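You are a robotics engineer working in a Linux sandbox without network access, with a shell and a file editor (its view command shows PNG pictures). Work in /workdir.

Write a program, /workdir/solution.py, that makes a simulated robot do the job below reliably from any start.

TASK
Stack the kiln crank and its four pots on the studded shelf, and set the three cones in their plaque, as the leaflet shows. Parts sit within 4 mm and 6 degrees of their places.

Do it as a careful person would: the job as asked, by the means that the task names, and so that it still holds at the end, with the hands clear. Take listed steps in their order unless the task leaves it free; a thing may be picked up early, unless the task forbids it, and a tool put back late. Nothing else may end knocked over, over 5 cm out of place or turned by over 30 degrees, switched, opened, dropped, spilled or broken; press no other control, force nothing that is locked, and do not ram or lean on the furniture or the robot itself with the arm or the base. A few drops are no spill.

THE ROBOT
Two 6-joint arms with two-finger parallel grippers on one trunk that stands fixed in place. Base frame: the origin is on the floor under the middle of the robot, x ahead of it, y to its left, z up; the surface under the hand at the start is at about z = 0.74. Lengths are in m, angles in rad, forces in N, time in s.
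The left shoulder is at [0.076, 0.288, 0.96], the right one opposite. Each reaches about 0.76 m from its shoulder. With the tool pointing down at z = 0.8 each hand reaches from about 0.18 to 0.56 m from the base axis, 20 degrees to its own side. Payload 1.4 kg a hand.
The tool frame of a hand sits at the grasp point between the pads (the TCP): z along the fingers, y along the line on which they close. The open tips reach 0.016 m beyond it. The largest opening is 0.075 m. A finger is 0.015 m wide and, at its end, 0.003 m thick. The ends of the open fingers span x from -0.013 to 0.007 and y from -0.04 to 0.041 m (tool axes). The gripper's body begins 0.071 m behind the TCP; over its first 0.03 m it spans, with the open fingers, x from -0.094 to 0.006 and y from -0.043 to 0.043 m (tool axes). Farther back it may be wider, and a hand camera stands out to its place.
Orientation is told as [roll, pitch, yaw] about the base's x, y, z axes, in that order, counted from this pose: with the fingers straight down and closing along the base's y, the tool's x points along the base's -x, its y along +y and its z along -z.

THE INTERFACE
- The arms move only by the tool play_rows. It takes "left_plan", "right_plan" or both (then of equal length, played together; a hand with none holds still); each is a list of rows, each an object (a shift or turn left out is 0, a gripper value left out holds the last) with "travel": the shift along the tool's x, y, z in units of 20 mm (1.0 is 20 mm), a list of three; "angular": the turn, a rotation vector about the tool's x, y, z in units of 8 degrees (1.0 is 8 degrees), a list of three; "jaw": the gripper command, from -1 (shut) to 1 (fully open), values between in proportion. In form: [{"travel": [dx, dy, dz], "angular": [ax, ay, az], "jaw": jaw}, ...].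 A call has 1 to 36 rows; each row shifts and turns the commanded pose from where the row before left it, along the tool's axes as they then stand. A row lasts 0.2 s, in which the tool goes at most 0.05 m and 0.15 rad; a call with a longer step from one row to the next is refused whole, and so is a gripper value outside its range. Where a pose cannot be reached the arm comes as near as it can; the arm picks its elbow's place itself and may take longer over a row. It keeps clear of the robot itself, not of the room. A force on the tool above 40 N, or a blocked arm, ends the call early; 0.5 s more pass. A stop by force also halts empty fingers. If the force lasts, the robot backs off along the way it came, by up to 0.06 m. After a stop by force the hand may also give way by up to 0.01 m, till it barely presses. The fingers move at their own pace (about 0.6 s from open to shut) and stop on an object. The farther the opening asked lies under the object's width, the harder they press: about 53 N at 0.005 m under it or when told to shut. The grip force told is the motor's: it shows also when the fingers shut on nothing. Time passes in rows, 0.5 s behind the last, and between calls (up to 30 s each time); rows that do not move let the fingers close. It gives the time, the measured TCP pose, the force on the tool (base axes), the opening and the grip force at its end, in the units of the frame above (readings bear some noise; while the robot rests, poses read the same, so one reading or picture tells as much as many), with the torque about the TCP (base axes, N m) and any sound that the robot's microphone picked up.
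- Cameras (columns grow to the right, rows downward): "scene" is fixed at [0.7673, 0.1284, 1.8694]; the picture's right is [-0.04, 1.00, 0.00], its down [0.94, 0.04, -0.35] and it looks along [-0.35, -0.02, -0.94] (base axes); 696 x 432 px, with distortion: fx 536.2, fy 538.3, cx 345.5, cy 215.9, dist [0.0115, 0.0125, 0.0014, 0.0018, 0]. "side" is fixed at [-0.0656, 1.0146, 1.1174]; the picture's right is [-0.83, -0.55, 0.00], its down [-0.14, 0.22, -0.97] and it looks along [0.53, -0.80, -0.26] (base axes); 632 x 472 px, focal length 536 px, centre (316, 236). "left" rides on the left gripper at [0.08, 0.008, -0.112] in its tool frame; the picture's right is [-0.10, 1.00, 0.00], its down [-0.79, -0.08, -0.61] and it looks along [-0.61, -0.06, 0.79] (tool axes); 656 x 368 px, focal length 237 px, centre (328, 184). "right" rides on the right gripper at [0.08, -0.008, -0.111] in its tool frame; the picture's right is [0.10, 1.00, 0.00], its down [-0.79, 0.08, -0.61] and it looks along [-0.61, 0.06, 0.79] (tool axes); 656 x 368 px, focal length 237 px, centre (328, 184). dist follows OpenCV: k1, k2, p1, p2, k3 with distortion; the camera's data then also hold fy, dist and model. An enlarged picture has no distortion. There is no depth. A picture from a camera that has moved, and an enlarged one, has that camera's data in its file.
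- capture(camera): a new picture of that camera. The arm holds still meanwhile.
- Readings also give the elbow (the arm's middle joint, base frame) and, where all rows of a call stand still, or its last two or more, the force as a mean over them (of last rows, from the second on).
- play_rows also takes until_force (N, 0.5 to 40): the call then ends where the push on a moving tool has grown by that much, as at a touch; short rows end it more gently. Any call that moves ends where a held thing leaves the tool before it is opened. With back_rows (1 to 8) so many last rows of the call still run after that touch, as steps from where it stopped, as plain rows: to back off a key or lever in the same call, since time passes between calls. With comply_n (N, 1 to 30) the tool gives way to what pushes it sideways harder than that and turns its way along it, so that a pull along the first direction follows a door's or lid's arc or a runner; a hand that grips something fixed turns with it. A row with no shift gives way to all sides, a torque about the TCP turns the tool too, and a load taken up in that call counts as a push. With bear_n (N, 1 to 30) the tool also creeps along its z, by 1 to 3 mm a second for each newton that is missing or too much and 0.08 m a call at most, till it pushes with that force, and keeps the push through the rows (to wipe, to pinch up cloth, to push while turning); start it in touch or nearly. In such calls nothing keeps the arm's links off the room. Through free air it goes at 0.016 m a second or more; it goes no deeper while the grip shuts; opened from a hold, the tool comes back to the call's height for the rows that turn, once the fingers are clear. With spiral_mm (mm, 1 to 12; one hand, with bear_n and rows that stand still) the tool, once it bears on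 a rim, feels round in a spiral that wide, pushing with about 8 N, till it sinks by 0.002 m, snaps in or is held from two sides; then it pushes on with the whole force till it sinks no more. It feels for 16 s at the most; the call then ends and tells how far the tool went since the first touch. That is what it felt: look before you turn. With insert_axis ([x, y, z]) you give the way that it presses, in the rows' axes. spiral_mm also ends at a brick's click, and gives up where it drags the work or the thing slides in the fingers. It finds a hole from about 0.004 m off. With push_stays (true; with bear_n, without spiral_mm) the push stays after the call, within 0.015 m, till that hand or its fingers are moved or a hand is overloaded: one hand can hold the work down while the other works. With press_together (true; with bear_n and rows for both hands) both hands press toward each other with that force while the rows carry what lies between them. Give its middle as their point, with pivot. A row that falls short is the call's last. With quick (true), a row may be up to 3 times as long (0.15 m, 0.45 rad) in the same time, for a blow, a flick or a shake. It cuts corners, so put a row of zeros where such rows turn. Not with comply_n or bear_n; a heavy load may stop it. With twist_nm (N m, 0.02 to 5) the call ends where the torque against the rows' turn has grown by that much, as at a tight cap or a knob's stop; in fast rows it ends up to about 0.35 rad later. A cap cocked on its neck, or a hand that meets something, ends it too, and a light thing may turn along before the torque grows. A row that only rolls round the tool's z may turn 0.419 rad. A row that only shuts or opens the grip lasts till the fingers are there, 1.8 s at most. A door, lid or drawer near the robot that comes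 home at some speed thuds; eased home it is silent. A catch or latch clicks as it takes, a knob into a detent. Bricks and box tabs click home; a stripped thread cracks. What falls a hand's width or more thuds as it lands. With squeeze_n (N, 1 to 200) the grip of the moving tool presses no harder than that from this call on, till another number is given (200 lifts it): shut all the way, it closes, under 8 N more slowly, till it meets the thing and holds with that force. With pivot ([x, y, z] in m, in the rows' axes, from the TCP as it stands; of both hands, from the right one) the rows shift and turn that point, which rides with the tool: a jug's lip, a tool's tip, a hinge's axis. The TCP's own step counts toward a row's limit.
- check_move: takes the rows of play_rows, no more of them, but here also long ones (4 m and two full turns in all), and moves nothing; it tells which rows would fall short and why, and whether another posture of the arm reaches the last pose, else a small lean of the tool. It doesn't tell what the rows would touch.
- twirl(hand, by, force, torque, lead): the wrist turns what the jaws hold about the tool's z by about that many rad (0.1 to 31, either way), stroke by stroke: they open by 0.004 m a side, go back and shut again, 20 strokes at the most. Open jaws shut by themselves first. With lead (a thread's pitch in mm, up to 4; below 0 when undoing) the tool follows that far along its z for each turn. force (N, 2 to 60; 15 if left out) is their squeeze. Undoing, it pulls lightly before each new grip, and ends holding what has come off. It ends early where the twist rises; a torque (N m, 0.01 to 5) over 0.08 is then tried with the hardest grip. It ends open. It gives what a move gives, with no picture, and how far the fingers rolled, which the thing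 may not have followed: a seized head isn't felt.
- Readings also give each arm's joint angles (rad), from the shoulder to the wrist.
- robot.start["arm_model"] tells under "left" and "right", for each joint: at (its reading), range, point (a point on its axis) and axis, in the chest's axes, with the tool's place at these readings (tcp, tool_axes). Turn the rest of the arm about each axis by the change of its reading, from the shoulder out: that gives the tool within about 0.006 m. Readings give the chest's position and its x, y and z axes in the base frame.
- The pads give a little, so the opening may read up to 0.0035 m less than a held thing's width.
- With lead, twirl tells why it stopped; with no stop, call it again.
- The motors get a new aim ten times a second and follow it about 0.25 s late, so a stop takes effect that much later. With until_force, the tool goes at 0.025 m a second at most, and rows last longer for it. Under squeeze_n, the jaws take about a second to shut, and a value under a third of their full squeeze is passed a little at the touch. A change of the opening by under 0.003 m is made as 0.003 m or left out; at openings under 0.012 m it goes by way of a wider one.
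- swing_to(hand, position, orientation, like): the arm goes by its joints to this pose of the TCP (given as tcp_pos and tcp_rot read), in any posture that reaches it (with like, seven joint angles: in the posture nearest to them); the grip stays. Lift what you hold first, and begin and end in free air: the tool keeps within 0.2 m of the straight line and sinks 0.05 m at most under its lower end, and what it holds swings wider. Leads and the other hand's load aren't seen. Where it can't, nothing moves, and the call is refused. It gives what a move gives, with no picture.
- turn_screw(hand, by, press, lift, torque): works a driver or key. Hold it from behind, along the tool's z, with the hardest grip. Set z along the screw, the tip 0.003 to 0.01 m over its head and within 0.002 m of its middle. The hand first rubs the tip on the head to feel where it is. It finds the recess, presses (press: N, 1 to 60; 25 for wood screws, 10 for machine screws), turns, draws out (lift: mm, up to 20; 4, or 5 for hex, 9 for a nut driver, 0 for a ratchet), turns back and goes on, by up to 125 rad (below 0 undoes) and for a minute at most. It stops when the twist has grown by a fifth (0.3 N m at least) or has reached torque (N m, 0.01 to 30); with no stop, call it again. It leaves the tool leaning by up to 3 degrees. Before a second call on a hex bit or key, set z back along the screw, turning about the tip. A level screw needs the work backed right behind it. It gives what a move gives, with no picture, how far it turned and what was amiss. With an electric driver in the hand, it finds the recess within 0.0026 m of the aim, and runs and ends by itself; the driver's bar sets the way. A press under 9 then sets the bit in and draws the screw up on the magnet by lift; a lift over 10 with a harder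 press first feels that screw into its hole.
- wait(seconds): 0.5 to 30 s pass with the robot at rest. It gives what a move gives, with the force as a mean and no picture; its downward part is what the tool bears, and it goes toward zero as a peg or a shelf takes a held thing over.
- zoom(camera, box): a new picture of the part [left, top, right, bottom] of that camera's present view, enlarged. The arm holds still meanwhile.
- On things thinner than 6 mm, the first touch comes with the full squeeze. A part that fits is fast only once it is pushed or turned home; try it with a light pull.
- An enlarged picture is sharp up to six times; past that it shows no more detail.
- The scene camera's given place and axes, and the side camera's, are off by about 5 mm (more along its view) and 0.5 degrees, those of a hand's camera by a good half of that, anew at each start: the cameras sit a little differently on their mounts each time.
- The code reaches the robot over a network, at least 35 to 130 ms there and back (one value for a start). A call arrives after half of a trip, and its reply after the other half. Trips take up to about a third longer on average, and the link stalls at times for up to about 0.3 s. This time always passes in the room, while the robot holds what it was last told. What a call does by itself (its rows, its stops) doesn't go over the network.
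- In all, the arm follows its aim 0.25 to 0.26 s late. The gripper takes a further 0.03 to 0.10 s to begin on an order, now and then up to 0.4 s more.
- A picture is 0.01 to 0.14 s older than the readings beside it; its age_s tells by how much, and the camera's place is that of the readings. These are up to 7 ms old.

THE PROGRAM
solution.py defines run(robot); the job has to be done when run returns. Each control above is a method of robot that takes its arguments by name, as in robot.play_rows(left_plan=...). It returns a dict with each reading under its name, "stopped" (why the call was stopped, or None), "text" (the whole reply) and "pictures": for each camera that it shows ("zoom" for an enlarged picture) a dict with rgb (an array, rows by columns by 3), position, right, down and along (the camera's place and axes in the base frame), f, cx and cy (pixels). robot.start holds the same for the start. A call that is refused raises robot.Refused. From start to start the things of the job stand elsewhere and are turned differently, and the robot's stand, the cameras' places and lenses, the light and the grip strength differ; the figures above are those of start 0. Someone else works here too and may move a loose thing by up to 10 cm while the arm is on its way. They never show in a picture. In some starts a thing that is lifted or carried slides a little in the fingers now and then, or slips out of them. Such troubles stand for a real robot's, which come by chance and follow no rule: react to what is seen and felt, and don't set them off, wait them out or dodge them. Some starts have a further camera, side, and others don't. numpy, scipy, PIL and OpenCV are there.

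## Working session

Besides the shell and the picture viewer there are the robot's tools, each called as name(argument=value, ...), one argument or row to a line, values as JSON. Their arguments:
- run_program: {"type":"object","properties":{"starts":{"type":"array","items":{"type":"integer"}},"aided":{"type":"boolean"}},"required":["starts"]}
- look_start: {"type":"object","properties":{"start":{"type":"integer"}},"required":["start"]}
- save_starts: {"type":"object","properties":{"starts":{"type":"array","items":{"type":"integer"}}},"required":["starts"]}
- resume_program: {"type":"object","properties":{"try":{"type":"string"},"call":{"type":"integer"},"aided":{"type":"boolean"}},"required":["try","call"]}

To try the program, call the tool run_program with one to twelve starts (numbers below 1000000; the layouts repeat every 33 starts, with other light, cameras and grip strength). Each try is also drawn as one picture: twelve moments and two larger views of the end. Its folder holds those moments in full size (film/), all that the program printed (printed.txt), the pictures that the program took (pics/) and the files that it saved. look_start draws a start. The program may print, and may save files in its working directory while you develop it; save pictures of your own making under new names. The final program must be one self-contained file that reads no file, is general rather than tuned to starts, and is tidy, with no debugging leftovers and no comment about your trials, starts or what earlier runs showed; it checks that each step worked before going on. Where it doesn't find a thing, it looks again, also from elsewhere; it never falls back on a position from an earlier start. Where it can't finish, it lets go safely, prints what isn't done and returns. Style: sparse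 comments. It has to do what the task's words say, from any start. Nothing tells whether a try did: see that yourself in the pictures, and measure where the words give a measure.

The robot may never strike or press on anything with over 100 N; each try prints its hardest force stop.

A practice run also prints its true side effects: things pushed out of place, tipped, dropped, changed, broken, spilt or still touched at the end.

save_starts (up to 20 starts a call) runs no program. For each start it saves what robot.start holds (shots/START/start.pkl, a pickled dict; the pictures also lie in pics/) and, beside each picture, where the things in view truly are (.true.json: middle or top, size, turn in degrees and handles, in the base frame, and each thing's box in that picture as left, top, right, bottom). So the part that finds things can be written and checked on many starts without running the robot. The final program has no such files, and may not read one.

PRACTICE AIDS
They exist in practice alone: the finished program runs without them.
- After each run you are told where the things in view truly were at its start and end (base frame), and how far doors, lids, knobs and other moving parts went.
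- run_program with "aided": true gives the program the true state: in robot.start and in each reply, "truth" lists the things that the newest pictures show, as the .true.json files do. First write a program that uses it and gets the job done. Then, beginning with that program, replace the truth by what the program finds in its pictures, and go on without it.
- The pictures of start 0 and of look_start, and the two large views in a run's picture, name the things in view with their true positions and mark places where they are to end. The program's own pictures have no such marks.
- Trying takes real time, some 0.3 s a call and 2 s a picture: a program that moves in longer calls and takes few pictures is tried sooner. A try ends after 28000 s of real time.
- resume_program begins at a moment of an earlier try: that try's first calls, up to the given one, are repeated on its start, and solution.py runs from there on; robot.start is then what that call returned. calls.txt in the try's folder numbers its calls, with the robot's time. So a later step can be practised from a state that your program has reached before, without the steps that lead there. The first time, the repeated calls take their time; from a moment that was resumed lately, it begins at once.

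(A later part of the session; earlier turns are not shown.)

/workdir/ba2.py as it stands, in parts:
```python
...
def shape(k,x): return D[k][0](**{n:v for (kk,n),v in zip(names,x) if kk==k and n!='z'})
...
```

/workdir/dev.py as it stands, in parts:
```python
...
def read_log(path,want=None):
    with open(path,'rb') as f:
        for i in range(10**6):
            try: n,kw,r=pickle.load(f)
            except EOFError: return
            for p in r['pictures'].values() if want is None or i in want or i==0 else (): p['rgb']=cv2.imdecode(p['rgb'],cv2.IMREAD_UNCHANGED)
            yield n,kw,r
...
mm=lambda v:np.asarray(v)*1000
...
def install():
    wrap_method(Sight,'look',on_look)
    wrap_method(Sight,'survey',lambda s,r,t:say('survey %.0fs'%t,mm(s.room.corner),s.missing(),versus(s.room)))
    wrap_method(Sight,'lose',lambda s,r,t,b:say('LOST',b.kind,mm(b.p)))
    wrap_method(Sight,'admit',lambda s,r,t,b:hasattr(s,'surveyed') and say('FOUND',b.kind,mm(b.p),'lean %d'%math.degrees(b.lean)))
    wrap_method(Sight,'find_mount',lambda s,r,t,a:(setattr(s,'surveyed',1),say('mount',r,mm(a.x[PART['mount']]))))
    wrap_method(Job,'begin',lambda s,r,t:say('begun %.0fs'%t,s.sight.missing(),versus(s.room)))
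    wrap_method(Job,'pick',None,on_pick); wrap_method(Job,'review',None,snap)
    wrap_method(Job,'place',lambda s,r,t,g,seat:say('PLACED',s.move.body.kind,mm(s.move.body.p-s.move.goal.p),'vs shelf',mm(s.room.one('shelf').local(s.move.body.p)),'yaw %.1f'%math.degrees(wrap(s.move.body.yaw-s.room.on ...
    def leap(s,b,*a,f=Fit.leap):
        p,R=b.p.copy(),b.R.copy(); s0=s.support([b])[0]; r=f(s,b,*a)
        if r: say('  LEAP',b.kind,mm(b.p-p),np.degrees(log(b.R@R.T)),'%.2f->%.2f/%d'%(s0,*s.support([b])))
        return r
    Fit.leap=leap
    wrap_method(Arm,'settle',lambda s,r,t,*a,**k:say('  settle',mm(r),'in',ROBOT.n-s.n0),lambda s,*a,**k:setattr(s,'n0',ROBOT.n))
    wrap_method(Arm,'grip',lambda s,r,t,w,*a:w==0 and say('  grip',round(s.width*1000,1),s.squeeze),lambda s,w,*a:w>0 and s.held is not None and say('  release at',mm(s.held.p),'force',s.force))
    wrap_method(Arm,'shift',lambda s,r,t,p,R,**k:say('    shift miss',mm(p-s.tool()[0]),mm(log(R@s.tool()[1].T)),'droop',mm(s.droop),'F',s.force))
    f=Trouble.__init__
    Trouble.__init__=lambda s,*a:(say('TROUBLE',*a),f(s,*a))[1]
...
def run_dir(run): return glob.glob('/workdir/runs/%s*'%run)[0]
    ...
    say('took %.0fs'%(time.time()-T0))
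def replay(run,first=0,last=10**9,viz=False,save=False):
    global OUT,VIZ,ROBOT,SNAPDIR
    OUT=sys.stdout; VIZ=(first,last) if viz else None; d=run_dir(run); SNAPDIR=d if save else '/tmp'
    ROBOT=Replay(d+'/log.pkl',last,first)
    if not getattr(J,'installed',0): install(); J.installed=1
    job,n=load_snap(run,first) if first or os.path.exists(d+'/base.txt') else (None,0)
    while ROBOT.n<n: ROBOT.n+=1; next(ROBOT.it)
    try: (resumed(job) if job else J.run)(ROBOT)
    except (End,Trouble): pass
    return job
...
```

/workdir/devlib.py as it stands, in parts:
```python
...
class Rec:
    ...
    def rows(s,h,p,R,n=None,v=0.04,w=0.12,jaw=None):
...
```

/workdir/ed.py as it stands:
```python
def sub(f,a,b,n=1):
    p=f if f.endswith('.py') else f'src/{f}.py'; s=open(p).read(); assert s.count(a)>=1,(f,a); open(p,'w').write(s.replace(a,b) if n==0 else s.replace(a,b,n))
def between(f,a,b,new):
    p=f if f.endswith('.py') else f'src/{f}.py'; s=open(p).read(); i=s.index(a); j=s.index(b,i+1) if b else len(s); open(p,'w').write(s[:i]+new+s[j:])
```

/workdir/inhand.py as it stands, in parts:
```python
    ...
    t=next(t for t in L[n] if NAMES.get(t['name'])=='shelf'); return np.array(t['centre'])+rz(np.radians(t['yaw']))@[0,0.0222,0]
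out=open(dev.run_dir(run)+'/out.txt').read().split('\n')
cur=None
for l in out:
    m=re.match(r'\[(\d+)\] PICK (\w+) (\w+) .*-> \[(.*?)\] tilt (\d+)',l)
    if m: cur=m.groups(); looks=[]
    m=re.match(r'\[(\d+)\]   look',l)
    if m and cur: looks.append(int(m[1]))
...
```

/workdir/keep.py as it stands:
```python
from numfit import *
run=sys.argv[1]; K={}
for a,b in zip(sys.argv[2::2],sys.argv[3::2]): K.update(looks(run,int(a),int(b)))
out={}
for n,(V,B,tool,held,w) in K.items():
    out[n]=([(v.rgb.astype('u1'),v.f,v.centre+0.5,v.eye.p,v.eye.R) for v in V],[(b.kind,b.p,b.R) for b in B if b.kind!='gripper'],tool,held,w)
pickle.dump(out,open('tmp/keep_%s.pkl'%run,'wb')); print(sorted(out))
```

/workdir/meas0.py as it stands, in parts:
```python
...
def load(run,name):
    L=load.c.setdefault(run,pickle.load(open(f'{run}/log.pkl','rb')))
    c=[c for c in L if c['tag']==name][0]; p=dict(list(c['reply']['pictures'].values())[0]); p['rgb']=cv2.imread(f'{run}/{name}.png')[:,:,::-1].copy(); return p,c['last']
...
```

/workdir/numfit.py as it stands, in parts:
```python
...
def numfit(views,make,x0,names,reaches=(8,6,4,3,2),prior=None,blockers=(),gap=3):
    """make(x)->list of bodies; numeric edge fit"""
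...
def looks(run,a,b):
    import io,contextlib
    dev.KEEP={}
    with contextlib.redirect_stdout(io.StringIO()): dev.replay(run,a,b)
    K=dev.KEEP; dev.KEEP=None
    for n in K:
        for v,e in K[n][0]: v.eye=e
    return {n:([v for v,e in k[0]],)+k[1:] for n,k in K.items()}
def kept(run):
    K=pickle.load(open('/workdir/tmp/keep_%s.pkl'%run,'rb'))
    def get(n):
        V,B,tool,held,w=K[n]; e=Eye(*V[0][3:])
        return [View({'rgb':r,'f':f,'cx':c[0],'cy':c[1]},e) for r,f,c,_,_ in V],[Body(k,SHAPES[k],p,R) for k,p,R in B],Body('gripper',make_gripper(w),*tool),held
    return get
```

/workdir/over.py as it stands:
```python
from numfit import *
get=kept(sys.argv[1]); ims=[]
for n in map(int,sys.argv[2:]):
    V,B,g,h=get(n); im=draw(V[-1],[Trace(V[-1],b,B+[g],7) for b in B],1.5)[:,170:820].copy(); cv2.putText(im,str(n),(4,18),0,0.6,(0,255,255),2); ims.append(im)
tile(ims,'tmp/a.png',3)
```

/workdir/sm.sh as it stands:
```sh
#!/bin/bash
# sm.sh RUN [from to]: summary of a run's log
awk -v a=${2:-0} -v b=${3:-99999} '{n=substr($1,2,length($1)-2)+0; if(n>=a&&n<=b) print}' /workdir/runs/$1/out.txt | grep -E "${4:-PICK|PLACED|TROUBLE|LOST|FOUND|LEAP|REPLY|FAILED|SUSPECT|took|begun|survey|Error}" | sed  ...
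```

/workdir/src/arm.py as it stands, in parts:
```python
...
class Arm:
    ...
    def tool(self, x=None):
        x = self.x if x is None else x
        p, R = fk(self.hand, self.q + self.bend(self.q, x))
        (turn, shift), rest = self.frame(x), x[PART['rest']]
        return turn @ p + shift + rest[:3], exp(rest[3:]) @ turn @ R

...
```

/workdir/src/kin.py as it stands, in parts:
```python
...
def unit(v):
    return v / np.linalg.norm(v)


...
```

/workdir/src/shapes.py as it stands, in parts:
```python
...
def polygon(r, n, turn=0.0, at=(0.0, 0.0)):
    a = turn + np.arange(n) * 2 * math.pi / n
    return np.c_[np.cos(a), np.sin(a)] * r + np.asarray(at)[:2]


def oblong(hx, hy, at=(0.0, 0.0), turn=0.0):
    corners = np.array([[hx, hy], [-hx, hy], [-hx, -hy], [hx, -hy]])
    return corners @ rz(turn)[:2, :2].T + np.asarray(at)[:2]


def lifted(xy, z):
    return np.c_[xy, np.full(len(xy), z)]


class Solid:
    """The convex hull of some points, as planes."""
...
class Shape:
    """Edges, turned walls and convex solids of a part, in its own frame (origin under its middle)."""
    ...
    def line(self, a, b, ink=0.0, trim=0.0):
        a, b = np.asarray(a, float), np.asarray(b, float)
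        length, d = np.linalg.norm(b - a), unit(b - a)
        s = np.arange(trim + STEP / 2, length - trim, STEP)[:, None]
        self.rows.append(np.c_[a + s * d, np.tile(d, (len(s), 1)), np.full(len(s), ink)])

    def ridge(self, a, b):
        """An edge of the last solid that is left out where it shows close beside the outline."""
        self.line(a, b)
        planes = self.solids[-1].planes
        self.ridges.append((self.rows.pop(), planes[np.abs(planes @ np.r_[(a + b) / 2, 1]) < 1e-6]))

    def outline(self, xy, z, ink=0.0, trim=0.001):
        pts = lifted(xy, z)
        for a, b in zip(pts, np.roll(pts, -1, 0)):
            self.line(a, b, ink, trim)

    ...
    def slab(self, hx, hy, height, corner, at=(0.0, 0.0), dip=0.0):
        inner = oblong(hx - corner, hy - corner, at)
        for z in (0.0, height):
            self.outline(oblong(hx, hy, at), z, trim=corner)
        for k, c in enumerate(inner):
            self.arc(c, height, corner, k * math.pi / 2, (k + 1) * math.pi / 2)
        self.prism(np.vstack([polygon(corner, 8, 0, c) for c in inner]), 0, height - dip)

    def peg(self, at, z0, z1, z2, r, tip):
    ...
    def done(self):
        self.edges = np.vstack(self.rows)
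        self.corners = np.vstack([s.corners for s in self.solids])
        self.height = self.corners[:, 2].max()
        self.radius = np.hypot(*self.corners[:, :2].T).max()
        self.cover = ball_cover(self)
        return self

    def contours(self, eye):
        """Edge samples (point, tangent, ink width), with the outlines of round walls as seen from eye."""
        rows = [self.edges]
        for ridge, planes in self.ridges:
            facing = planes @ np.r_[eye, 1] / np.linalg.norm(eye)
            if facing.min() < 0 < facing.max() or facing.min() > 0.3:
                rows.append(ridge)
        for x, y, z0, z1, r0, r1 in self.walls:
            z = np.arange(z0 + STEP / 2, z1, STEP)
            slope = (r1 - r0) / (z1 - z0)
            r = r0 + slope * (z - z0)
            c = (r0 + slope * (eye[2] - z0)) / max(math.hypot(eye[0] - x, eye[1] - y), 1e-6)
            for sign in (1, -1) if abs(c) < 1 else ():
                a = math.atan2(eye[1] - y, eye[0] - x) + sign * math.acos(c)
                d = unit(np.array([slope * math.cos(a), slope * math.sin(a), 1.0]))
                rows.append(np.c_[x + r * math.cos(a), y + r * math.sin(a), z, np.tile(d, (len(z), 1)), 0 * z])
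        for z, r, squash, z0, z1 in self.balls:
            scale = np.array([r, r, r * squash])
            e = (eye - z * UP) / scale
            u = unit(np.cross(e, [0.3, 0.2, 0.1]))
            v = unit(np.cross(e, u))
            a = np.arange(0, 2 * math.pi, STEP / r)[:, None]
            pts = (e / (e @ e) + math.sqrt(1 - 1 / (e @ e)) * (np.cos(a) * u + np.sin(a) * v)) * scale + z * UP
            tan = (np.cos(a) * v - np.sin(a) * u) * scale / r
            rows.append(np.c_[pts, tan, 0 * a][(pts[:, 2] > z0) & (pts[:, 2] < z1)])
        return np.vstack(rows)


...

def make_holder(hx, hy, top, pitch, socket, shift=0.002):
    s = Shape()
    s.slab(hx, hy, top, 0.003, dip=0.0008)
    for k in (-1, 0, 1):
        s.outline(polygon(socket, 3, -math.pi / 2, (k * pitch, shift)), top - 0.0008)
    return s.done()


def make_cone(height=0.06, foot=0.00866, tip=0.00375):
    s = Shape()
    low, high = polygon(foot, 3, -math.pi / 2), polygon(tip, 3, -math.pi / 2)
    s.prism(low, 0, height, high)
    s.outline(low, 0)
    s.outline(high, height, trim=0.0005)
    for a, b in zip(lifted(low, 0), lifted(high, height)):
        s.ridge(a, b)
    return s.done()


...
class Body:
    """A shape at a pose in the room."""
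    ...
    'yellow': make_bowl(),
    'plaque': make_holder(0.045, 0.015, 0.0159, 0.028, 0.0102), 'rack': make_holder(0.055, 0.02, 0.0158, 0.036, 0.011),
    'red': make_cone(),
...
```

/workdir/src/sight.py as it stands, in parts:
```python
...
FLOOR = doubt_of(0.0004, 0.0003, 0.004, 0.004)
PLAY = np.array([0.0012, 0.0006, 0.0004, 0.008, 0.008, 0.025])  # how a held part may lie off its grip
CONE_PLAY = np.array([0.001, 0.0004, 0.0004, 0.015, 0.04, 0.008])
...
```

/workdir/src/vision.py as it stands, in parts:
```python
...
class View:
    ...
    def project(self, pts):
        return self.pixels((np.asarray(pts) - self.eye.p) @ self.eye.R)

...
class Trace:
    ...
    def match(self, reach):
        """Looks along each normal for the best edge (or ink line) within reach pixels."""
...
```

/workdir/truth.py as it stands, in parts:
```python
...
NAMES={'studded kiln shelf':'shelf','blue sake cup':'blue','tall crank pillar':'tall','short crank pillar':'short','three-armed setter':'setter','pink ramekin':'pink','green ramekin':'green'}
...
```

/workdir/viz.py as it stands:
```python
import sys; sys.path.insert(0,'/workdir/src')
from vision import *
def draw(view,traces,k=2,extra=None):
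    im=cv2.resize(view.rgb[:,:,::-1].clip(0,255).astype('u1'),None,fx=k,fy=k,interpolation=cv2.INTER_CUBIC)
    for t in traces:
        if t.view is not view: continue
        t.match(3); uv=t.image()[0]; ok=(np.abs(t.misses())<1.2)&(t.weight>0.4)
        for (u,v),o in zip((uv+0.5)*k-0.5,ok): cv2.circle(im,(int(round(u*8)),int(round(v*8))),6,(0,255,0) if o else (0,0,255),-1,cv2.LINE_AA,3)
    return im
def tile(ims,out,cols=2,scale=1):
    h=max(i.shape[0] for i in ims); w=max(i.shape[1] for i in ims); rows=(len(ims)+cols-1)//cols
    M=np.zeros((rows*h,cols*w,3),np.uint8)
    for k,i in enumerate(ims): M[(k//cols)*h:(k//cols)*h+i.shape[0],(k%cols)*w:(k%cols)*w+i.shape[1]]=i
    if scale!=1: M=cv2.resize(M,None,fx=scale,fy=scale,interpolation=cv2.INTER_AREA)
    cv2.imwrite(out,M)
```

View /workdir/tmp/a.png

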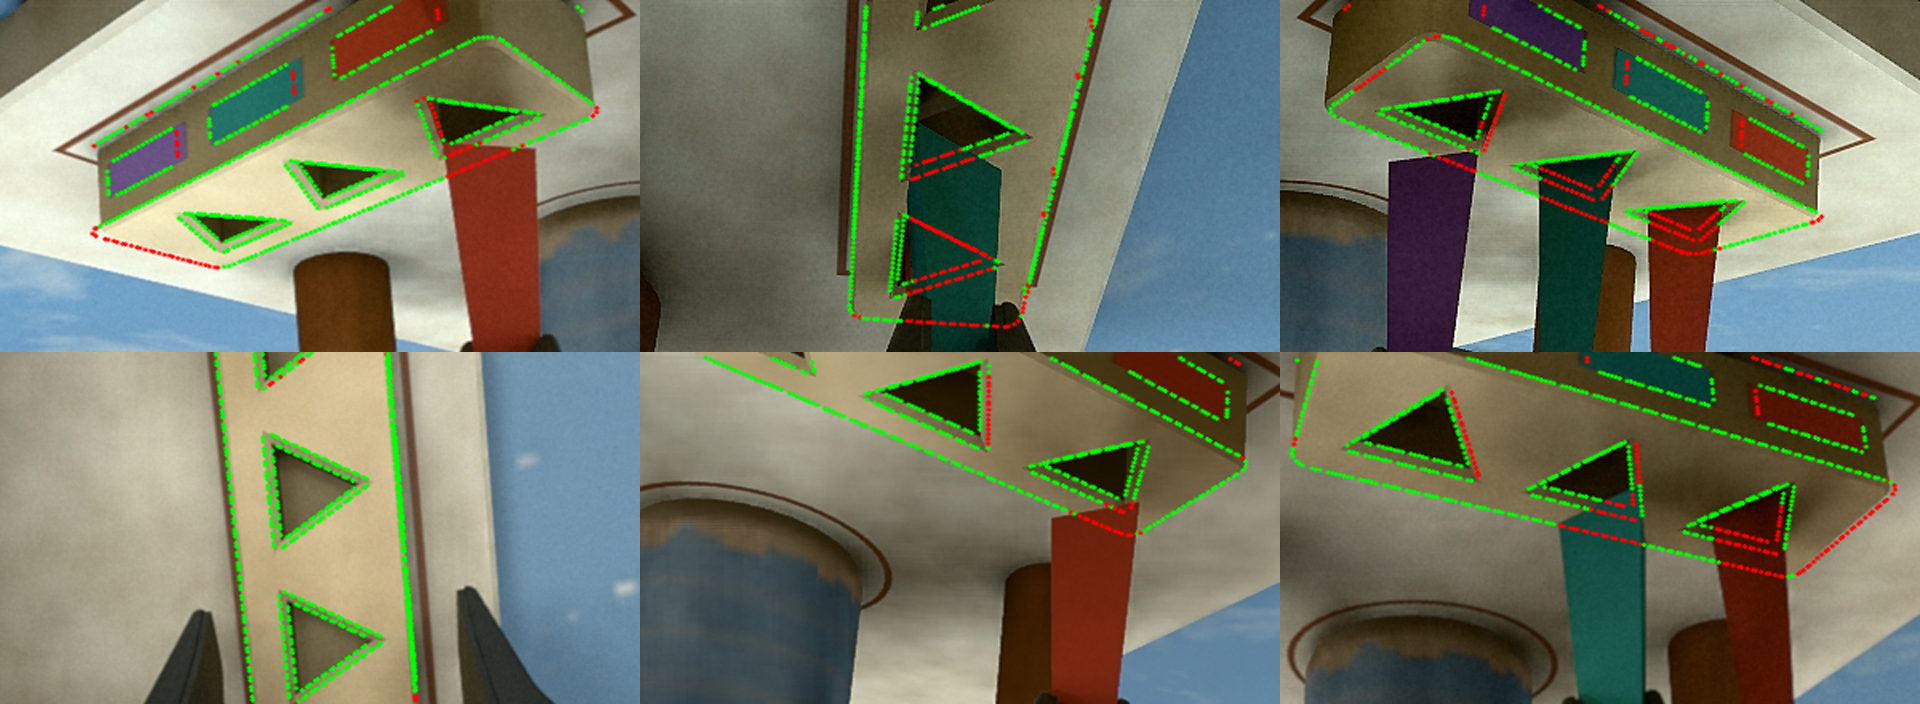

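```bash
cd /workdir && python - <<'E'
from ed import *
between('shapes','    def ridge(','    def outline(','''    def ridge(self, a, b, planes, shows):
        """An edge that shows only where the faces beside it are turned to the eye in a certain way."""
        self.line(a, b, trim=0.0005)
        self.ridges.append((self.rows.pop(), planes[np.abs(planes @ np.r_[(a + b) / 2, 1]) < 1e-6], shows))

''')
between('shapes','        for ridge, planes in self.ridges:','        for x, y, z0, z1, r0, r1 in self.walls','''        rows += [ridge for ridge, planes, shows in self.ridges if shows(planes @ np.r_[eye, 1] / np.linalg.norm(eye))]
''')
sub('shapes','''            self.arc(c, height, corner, k * math.pi / 2, (k + 1) * math.pi / 2)
''','''            self.arc(c, height, corner, k * math.pi / 2, (k + 1) * math.pi / 2)
            self.walls.append((*c, 0.002, height - 0.002, corner, corner))
''')
between('shapes','def make_holder(','def make_cone(','''def make_holder(hx, hy, top, pitch, socket, label=None, shift=0.002, rim=0.00245, dip=0.0015, corner=0.003):
    s = Shape()
    s.slab(hx, hy, top, corner, dip=dip)
    for x in (-pitch, 0, pitch):
        low, high = (lifted(polygon(r, 3, -math.pi / 2, (x, shift)), z) for r, z in ((socket, top - dip), (socket + rim, top)))
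        bevels = Solid(np.vstack([low, high])).planes
        bevels = bevels[np.abs(bevels[:, 2]) < 0.99]
        for k in range(3):
            s.ridge(low[k - 1], low[k], bevels, lambda facing: facing[0] < -0.15)
            s.ridge(high[k - 1], high[k], bevels, lambda facing: facing[0] >= -0.15)
        if label:
            corners = np.insert(oblong(*label[:2], (x, label[2])), 1, -hy - 0.0003, axis=1)
            for k in range(4):
                s.line(corners[k - 1], corners[k], trim=0.0005)
    return s.done()


''')
sub('shapes','        s.ridge(a, b)\n','        s.ridge(a, b, s.solids[0].planes, lambda facing: facing.min() < 0 < facing.max() or facing.min() > 0.3)\n')
sub('shapes',"make_holder(0.045, 0.015, 0.0159, 0.028, 0.0102)","make_holder(0.045, 0.015, 0.0159, 0.028, 0.0101, (0.0105, 0.0034, 0.0084))")
E
cat > t.py <<'E'
from numfit import *
ims=[]
def holder(x): return make_holder(*x[:5],tuple(x[5:8]),*x[8:12])
x0=[0.045,0.015,0.0159,0.028,0.0101,0.0105,0.0034,0.0084,0.002,0.00245,0.0015,0.003]; names='hx hy top pitch inner lw lh lz shift rim dip corner'.split()
for run,ns in(('015_start1',(683,716,791)),('015_start3',(714,736,775))):
    get=kept(run)
    for n in ns:
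        V,B,g,h=get(n); b=next(b for b in B if b.kind=='plaque'); others=[c for c in B if c is not b]+[g]
        make=lambda x:[Body('plaque',holder(x),b.p+x[12:15],rz(x[15])@b.R)]
        x,im=numfit(V[-1:],make,x0+[0]*4,names,reaches=(4,3,2,2),prior=[0.00005,0.0001,0.0001,0.00003,.0002,.001,.001,.001,.0002,.0003,.0003,.001,.002,.002,.0005,.02],blockers=others); print(mm(x[12:]))
        uv=V[-1].project(b.p); u,v=np.clip(uv.astype(int)-[200,90],0,[256,148]); ims.append(cv2.resize(im[0][v:v+220,u:u+400],None,fx=1.6,fy=1.6,interpolation=cv2.INTER_CUBIC))
get=kept('015_start3')
for n in (720,756,768):
    V,B,g,h=get(n); b=next(b for b in B if b.kind=='rack'); others=[c for c in B if c is not b]+[g]
    make=lambda x:[Body('rack',make_holder(*x[:5],None,*x[5:9]),b.p+x[9:12],rz(x[12])@b.R)]
    x,im=numfit(V[-1:],make,[0.055,0.02,0.0158,0.036,0.011,0.002,0.00245,0.0015,0.003]+[0]*4,'hx hy top pitch inner shift rim dip corner'.split(),reaches=(4,3,2,2),prior=[0.00005,0.0001,0.0001,0.00003,.001,.001,.001,.001,.001,.002,.002,.0005,.02],blockers=others); print(mm(x[9:]))
    uv=V[-1].project(b.p); u,v=np.clip(uv.astype(int)-[200,90],0,[256,148]); ims.append(cv2.resize(im[0][v:v+220,u:u+400],None,fx=1.6,fy=1.6,interpolation=cv2.INTER_CUBIC))
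tile(ims,'tmp/a.png',3,0.85)
E
python t.py | sed -E 's/, [0-9.]+\)/)/g'
```

```text
{'hx': (45.07), 'hy': (15.18), 'top': (15.68), 'pitch': (27.97), 'inner': (9.94), 'lw': (10.75), 'lh': (3.31), 'lz': (8.45), 'shift': (2.09), 'rim': (0.58), 'dip': (0.71), 'corner': (4.11)}
[-0.  -0.   0.2  0.9]
{'hx': (44.97), 'hy': (15.21), 'top': (15.9), 'pitch': (28.0), 'inner': (10.08), 'lw': (10.5), 'lh': (3.31), 'lz': (8.31), 'shift': (2.21), 'rim': (2.09), 'dip': (1.13), 'corner': (4.26)}
[-0.1  0.5 -0.1  1.6]
{'hx': (44.95), 'hy': (15.22), 'top': (15.83), 'pitch': (28.02), 'inner': (10.15), 'lw': (9.2), 'lh': (3.33), 'lz': (8.59), 'shift': (2.05), 'rim': (2.25), 'dip': (1.22), 'corner': (3.16)}
[ 0.2  0.  -0.1 -3.1]
{'hx': (44.93), 'hy': (15.08), 'top': (15.9), 'pitch': (28.04), 'inner': (10.03), 'lw': (10.53), 'lh': (1.99), 'lz': (4.17), 'shift': (1.91), 'rim': (2.45), 'dip': (0.93), 'corner': (3.18)}
[ 0.1 -0.1 -0.2  0.2]
{'hx': (44.92), 'hy': (15.2), 'top': (15.87), 'pitch': (28.03), 'inner': (10.01), 'lw': (10.52), 'lh': (3.34), 'lz': (8.6), 'shift': (2.31), 'rim': (1.33), 'dip': (0.75), 'corner': (3.63)}
[ 0.7  0.5 -0.6  0. ]
{'hx': (44.97), 'hy': (15.09), 'top': (15.86), 'pitch': (28.02), 'inner': (9.98), 'lw': (10.79), 'lh': (3.36), 'lz': (8.6), 'shift': (2.36), 'rim': (1.04), 'dip': (0.85), 'corner': (3.56)}
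[-0.4 -0.3  0.3 -3.5]
{'hx': (55.1), 'hy': (20.09), 'top': (15.8), 'pitch': (36.06), 'inner': (10.79), 'shift': (1.61), 'rim': (0.35), 'dip': (0.86), 'corner': (3.58)}
[ 0.1 -0.  -0.1 -0.2]
{'hx': (55.03), 'hy': (19.91), 'top': (15.82), 'pitch': (35.99), 'inner': (10.43), 'shift': (2.22), 'rim': (1.7), 'dip': (0.84), 'corner': (3.49)}
[-0.   0.8  0.4 -0.8]
{'hx': (55.0), 'hy': (19.96), 'top': (15.8), 'pitch': (36.0), 'inner': (10.67), 'shift': (2.08), 'rim': (1.96), 'dip': (0.77), 'corner': (3.87)}
[ 0.  -0.2 -0.1  0.9]
```

View /workdir/tmp/a.png

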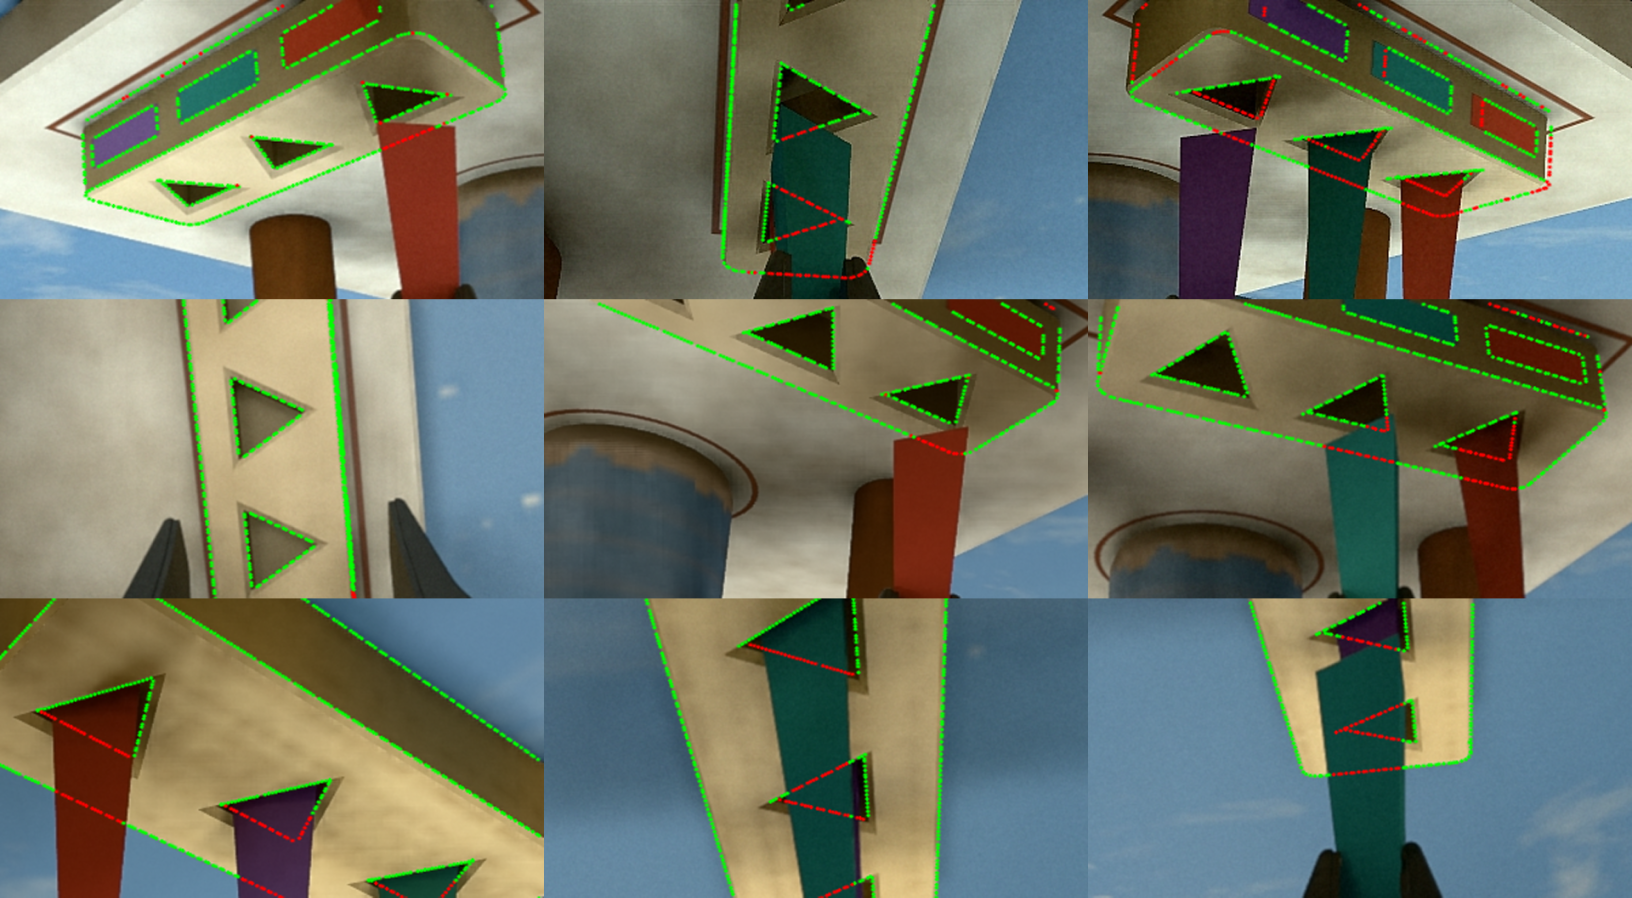

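```bash
cd /workdir && python - <<'E'
from ed import *
sub('shapes',"rim=0.00245, dip=0.0015, corner=0.003","rim=0.0024, dip=0.0012, corner=0.004")
sub('shapes',"make_holder(0.045, 0.015, 0.0159, 0.028, 0.0101, (0.0105, 0.0034, 0.0084))","make_holder(0.045, 0.0151, 0.0159, 0.028, 0.01005, (0.0108, 0.0033, 0.0085))")
sub('shapes',"0.036, 0.011)","0.036, 0.0106)")
E
cat > prior.py <<'E'
import dev,io,contextlib,sys,re
from dev import *
from truth import NAMES
S.PLAY[:2]=float(sys.argv[1])/1000,float(sys.argv[2])/1000
kinds=sys.argv[3].split(','); rows=[]
for run in sys.argv[4:]:
    L=[r.get('truth') for n,kw,r in read_log(dev.run_dir(run)+'/log.pkl',())]
    cur=None; segs=[]
    for l in open(dev.run_dir(run)+'/out.txt'):
        m=re.match(r'\[(\d+)\] PICK (\w+) (\w+) .*-> \[(.*?)\] tilt (\d+)',l)
        if m: cur=m.groups(); looks=[]
        m=re.match(r'\[(\d+)\]   look',l)
        if m and cur: looks.append(int(m[1]))
        if 'release at' in l and cur[1] in kinds and len(looks)>4 and float(cur[3].split()[2])>741: segs.append((cur,looks[2],looks[4]))
    for cur,a,b in segs:
        with contextlib.redirect_stdout(io.StringIO()): job=dev.replay(run,a,b)
        arm=job.busy; B=arm.held
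        if B is None: continue
        def err(c):
            p=c.at(c.shape.height/2*UP); T=[np.array(t['centre'])+rz(np.radians(t['yaw']))@{'shelf':[0,0.0222,0],'setter':[0,-0.018,0]}.get(c.kind,[0,0,0])-p for t in L[b] if NAMES.get(t['name'])==c.kind]
            e=min(T,key=np.linalg.norm,default=None); return e if e is not None and np.linalg.norm(e)<0.015 else None
        sh=job.room.one('shelf'); E=[err(c) for c in job.room.bodies if c is not B and np.linalg.norm((c.p-sh.p)[:2])<0.09]; off=np.mean([e for e in E if e is not None],0)*[1,1,0]
        o=unit((B.p-arm.eye().p)*[1,1,0]); M=np.c_[o,np.cross(UP,o),UP]
        if err(B) is not None: rows.append((B.kind,*mm((err(B)-off)@M),*mm((B.p-arm.tool()[0]-arm.tool()[1]@arm.gripped[0])@M)))
for k in kinds:
    A=np.array([r[1:] for r in rows if r[0]==k])
    if len(A): print(sys.argv[1:3],k,len(A),'err out,side,up / twist',A.mean(0),A.std(0))
E
sed -i 's/^def replay(run,first=0,last=10\*\*9,viz=False,save=False):/def replay(run,first=0,last=10**9,viz=False,save=False):/' dev.py
R="015_start1 015_start2 015_start3 015_start6"; (timeout 570 python prior.py 1.2 0.6 blue,pink,green,tall $R > tmp/p1.txt 2>&1 &  timeout 570 python prior.py 0.35 1.5 blue,pink,green,tall $R > tmp/p2.txt 2>&1; wait); cat tmp/p1.txt tmp/p2.txt
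```

```text
['1.2', '0.6'] blue 6 err out,side,up / twist [ 1.8 -0.3 -0.4 -1.6 -0.1  0.4] [0.4 0.6 0.5 0.6 0.1 0.8]
['1.2', '0.6'] pink 6 err out,side,up / twist [ 1.3 -0.  -0.1 -1.2  0.1  0. ] [0.5 0.4 0.5 0.5 0.2 0.4]
['1.2', '0.6'] green 5 err out,side,up / twist [ 1.4  0.  -0.4 -1.1 -0.1 -0.4] [0.4 0.1 0.7 0.6 0.3 0.3]
['1.2', '0.6'] tall 12 err out,side,up / twist [-0.  -0.1 -0.2  1.   0.1  0.2] [0.7 0.5 0.4 0.8 0.3 0.4]
['0.35', '1.5'] blue 6 err out,side,up / twist [ 2.  -0.3 -0.5 -1.7 -0.1  0.5] [0.4 0.6 0.4 0.7 0.1 0.6]
['0.35', '1.5'] pink 6 err out,side,up / twist [ 2.7 -0.  -0.4 -2.6  0.1  0.2] [1.  0.3 0.4 0.7 0.2 0.4]
['0.35', '1.5'] green 5 err out,side,up / twist [ 4.2 -0.  -0.6 -3.7 -0.1 -0.2] [1.6 0.1 0.5 1.2 0.3 0.2]
['0.35', '1.5'] tall 12 err out,side,up / twist [-0.4 -0.1 -0.1  1.1  0.1  0.1] [0.7 0.5 0.5 0.9 0.3 0.3]
```

```bash
cd /workdir && ./sm.sh 015_start3 0 700 "PICK (blue|pink|green|yellow)" | cut -c1-100; sed -i 's/^PLAY = np.array(\[0.0012, 0.0006,/PLAY = np.array([0.0012, 0.0002,/' src/sight.py; python keep.py 015_start3 29 48 210 232 450 475 607 630; python over.py 015_start3 $(python -c "
import pickle;K=pickle.load(open('/workdir/tmp/keep_015_start3.pkl','rb'));H=[n for n in sorted(K) if K[n][3] is not None];print(*H[1:9][:6])")
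```

```text
[29] PICK blue right [598. -306.4 740. ] -> [539.5 109.5 756. ] tilt 46 pt [0. 0. 38.] cost 0.0+0.0
[55] PICK blue left [542.3 112. 756. ] -> [539.3 109.7 756. ] tilt 20 pt [0. 0. 38.] cost 0.0+0.0
[210] PICK pink left [545.2 -80.4 740. ] -> [538.9 110.1 838. ] tilt 41 pt [0. 0. 17.] cost 0.1+1.4
[242] PICK pink left [541.8 108.5 838. ] -> [538.7 109.9 838. ] tilt 28 pt [0. 0. 17.] cost 1.1+1.4
[385] PICK green right [378.8 -316.9 740. ] -> [539.5 110.3 890. ] tilt 50 pt [0. 0. 17.] cost 0.1+1
[399] PICK green right [378.6 -317. 740. ] -> [539.5 110.3 890. ] tilt 54 pt [0. 0. 17.] cost 1.4+1.
[450] PICK green left [542.5 112.3 890. ] -> [539.9 110.4 890. ] tilt 35 pt [0. 0. 17.] cost 1.7+1.4
[607] PICK yellow right [491.6 -335. 740. ] -> [538.8 111.4 942. ] tilt 54 pt [0. 0. 23.5] cost 0.5+
[636] PICK yellow left [541. 113.2 942. ] -> [539.2 111.5 942. ] tilt 65 pt [0. 0. 23.5] cost 0.1+0.
[32, 36, 42, 45, 48, 214, 218, 224, 227, 230, 456, 461, 467, 470, 473, 614, 618, 623, 626, 629]
```

```bash
cd /workdir && python over.py 015_start3 36 48 218 230 470 629 && echo ok
```

```text
ok
```

View /workdir/tmp/a.png

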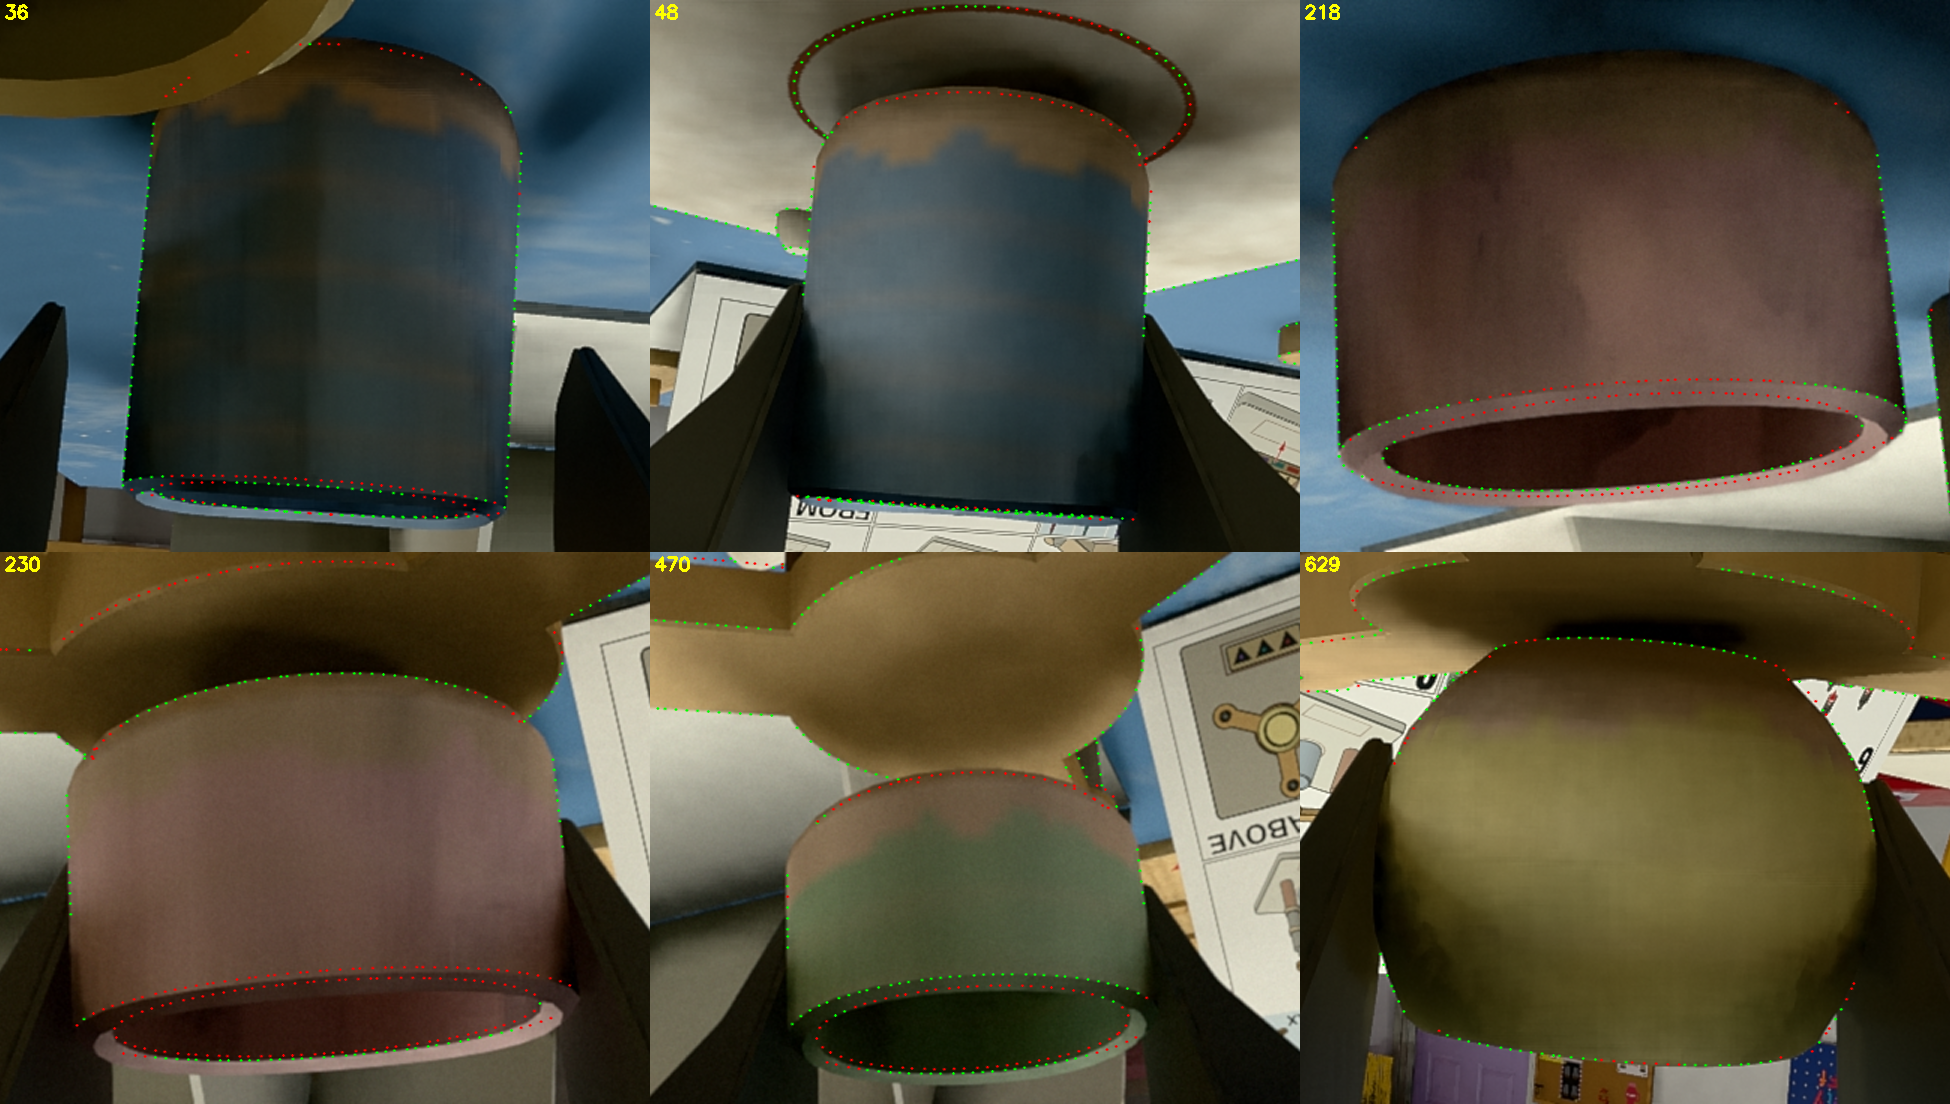

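```bash
cd /workdir && cat ba2.py; cat acc.py | head -30; ls tmp/keep*
```

```text
from numfit import *
import shapes as SH
D={'blue':(make_pot,dict(height=.056,r=.0269,inner=.0226,foot=.0245,heel=.003,lip=.0008)),
 'pink':(make_pot,dict(height=.03,r=.0279,inner=.0237,foot=.0255,heel=.003,lip=.0008)),
 'green':(make_pot,dict(height=.03,r=.0279,inner=.0237,foot=.0255,heel=.003,lip=.0008)),
 'yellow':(make_bowl,dict(height=0.043, r=0.028, middle=0.0233, squash=1.05, mouth=0.0195, foot=0.0163)),
 'plaque':(make_holder,dict(hx=.045,hy=.015,top=.0155,pitch=.028,socket=.0105,shift=.002)),
 'rack':(make_holder,dict(hx=.055,hy=.02,top=.0155,pitch=.036,socket=.0119,shift=.002)),
 'red':(make_cone,dict(height=.06,foot=.009,tip=.004)),
 'setter':(make_setter,dict(hub=0.0309, half=0.011, eye=0.0153, hole=0.0066)),
 'tall':(lambda **k:make_pillar(0.07,**k),dict(r=0.0123, peg=0.0054, tip=0.003, z1=0.0156, z2=0.0204)),
 'short':(lambda **k:make_pillar(0.04,**k),dict(r=0.0123, peg=0.0054, tip=0.003, z1=0.0156, z2=0.0204)),
 'shelf':(make_shelf,dict(hx=0.1, hy=0.113, shift=-0.0222, circle=0.0314, place=-0.1025, px=0.0494, py=0.0183,r=0.0053, tip=0.003, z1=0.0037, z2=0.0082))}
AL={'teal':'red','purple':'red'}
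if os.path.exists('tmp/dim2.pkl'):
    for k,v in pickle.load(open('tmp/dim2.pkl','rb')).items(): k!='yellow' and D[k][1].update(v)
names=[(k,n) for k in D for n in D[k][1]]+[('red','z')]; x=np.array([D[k][1].get(n,0) for k,n in names]); x0=x.copy(); prior=np.array([0.05 if n=='squash' else 0.001 for k,n in names])
L=[]
for run in sys.argv[1].split(','):
    get=kept(run); K=pickle.load(open('tmp/keep_%s.pkl'%run,'rb'))
    L+=[(run,n,get) for n in sorted(K) if K[n][3] is None and (len(sys.argv)<4 or any(k==sys.argv[3] and np.linalg.norm(p-K[n][2][0])<0.22 for k,p,R in K[n][1]))]
print(len(L),'looks')
def shape(k,x): return D[k][0](**{n:v for (kk,n),v in zip(names,x) if kk==k and n!='z'})
for it in range(int(sys.argv[2])):
    base={k:shape(k,x) for k in D}; pert=[shape(k,x+np.eye(len(x))[i]*prior*0.05) for i,(k,n) in enumerate(names)]
    H=np.diag(1/prior**2); g=np.zeros(len(x)); sup={}
    for run,n,get in L:
        V,B,gr,h=get(n)
        for b in B:
            b.shape=base[AL.get(b.kind,b.kind)]
            if b.kind in CONES and 0.744<b.p[2]<0.75: b.p[2]=0.745+x[-1]
        B=[b for b in B if np.linalg.norm(b.p-V[0].eye.p)<0.4]
        F=Fit(V,B,{b:spread_of(standing_doubt(b,0.001,0.1 if b.kind in CONES else 0.01)) for b in B},spread_of(doubt_of(0.0008,0.0008,0.002,0.002)),[gr],gap=4).settle((4,4,3,2))
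        m=len(F.x); A=np.zeros((m+len(x),)*2); A[:m,:m]=np.eye(m); r0=np.r_[-F.x,np.zeros(len(x))]
        for t in F.traces:
            if F.support([t.body])[0]<0.45: continue
            t.match(3); r=t.misses(); sl,depth=t.slopes(F.eye.p); J=np.zeros((len(r),m+len(x))); part,sp=F.slots[F.eye]; J[:,part]=-sl@sp; part,sp=F.slots[t.body]; J[:,part]=t.slopes(t.body.p)[0]@sp
            b=t.body; W=b.at(t.pts); kind=AL.get(b.kind,b.kind)
            for i,(k,nm) in enumerate(names):
                if k!=kind: continue
                if nm=='z': J[:,m+i]=sl[:,2]*(0.744<b.p[2]<0.75); continue
                rows=pert[i].contours(b.local(t.view.eye.p)); pts=b.at(rows[:,:3]); pts[:,2]=np.maximum(pts[:,2],TABLE+PAINT); kk=cKDTree(pts).query(W)[1]; tan=rows[kk,3:6]@b.R.T
                dp=pts[kk]-W; dp-=tan*((dp*tan).sum(1)/(tan**2).sum(1))[:,None]; dp[np.linalg.norm(dp,axis=1)>0.0002]=0; J[:,m+i]=(dp*sl[:,:3]).sum(1)/(prior[i]*0.05)
            w=t.weight/(1+(r/1.5)**2)**2/(1+(0.0002*t.view.f/depth)**2); A+=J.T@(w[:,None]*J); r0+=J.T@(w*r)
        for b in B:
            s,c=F.support([b]); e=sup.setdefault(b.kind,[0,0]); e[0]+=s*c; e[1]+=c
        G=A[m:,:m]@np.linalg.inv(A[:m,:m]); H+=A[m:,m:]-G@A[:m,m:]; g+=r0[m:]-G@r0[:m]
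    x=x+1.3*np.linalg.solve(H,g); print({k:round(float(a/max(b,1)),2) for k,(a,b) in sup.items()},flush=True)
sd=np.sqrt(np.diag(np.linalg.inv(H)))
for k in D: print(k,' '.join('%s %.2f(%.2f)'%(n,v*1000,s*1000) for (kk,n),v,s in zip(names,x,sd) if kk==k))
len(sys.argv)<4 and pickle.dump({k:{n:v for (kk,n),v in zip(names,x) if kk==k} for k in D},open('tmp/dim2.pkl','wb'))
# accuracy of kept looks against logged truth
from numfit import *
from truth import NAMES
run=sys.argv[1]; K=pickle.load(open('tmp/keep_%s.pkl'%run,'rb')); T={}
for i,(n,kw,r) in enumerate(read_log(run_dir(run)+'/log.pkl',())):
    if r.get('truth'): T[i]=r['truth']
print(T[30][0])
C={'shelf':(0,-0.023,0.012),'setter':(0,0.018,0.006),'tall':(0,0,0.045),'short':(0,0,0.03),'blue':(0,0,0.028),'pink':(0,0,0.015),'green':(0,0,0.015)}
def pairs(n,tr,kinds):
    for t in tr:
        k=NAMES.get(t['name'])
        if k in kinds:
            c=[(p+R@C[k],j) for j,(kk,p,R) in enumerate(K[n][1]) if kk==k]
            if c:
                e,j=min(c,key=lambda e:np.linalg.norm(e[0]-t['centre']))
                if np.linalg.norm(e-t['centre'])<0.02: yield k,j,e,np.array(t['centre'])
P=[p for n in K if n<28 for p in pairs(n,T[0],set(C)-{'setter'})]; a=np.array([p[2][:2] for p in P]); b=np.array([p[3][:2] for p in P]); a0=a-a.mean(0); b0=b-b.mean(0)
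th=math.atan2((a0[:,0]*b0[:,1]-a0[:,1]*b0[:,0]).sum(),(a0*b0).sum()); f=lambda e:np.r_[rz(th)[:2,:2]@(e[:2]-a.mean(0))+b.mean(0),e[2]]
line=''
for n in sorted(K):
    tool=K[n][2][0]; c=list(pairs(n,T.get(n-1,[])+T.get(n,[]),set(C)-{'setter','shelf'}))
    if not c or n<28: continue
    k,j,e,t=min(c,key=lambda p:np.linalg.norm(p[2]-tool))
    if np.linalg.norm(e-tool)>0.075: continue
    d=K[n][0][0][3]-e; yaw=math.atan2(-d[1],-d[0]); err=rz(-yaw)@(f(e)-t)
    if K[n][3] is None and line and not line.rstrip().endswith(')') and prev is not None: line+=' =>%s'%mm(err); print(line); line=''
    else: line+=(' ' if line else '%d %s '%(n,k))+('H' if K[n][3] is not None else '')+str(mm(err))
    prev=K[n][3]
tmp/keep_012_start0.pkl
tmp/keep_015_start1.pkl
tmp/keep_015_start3.pkl
```

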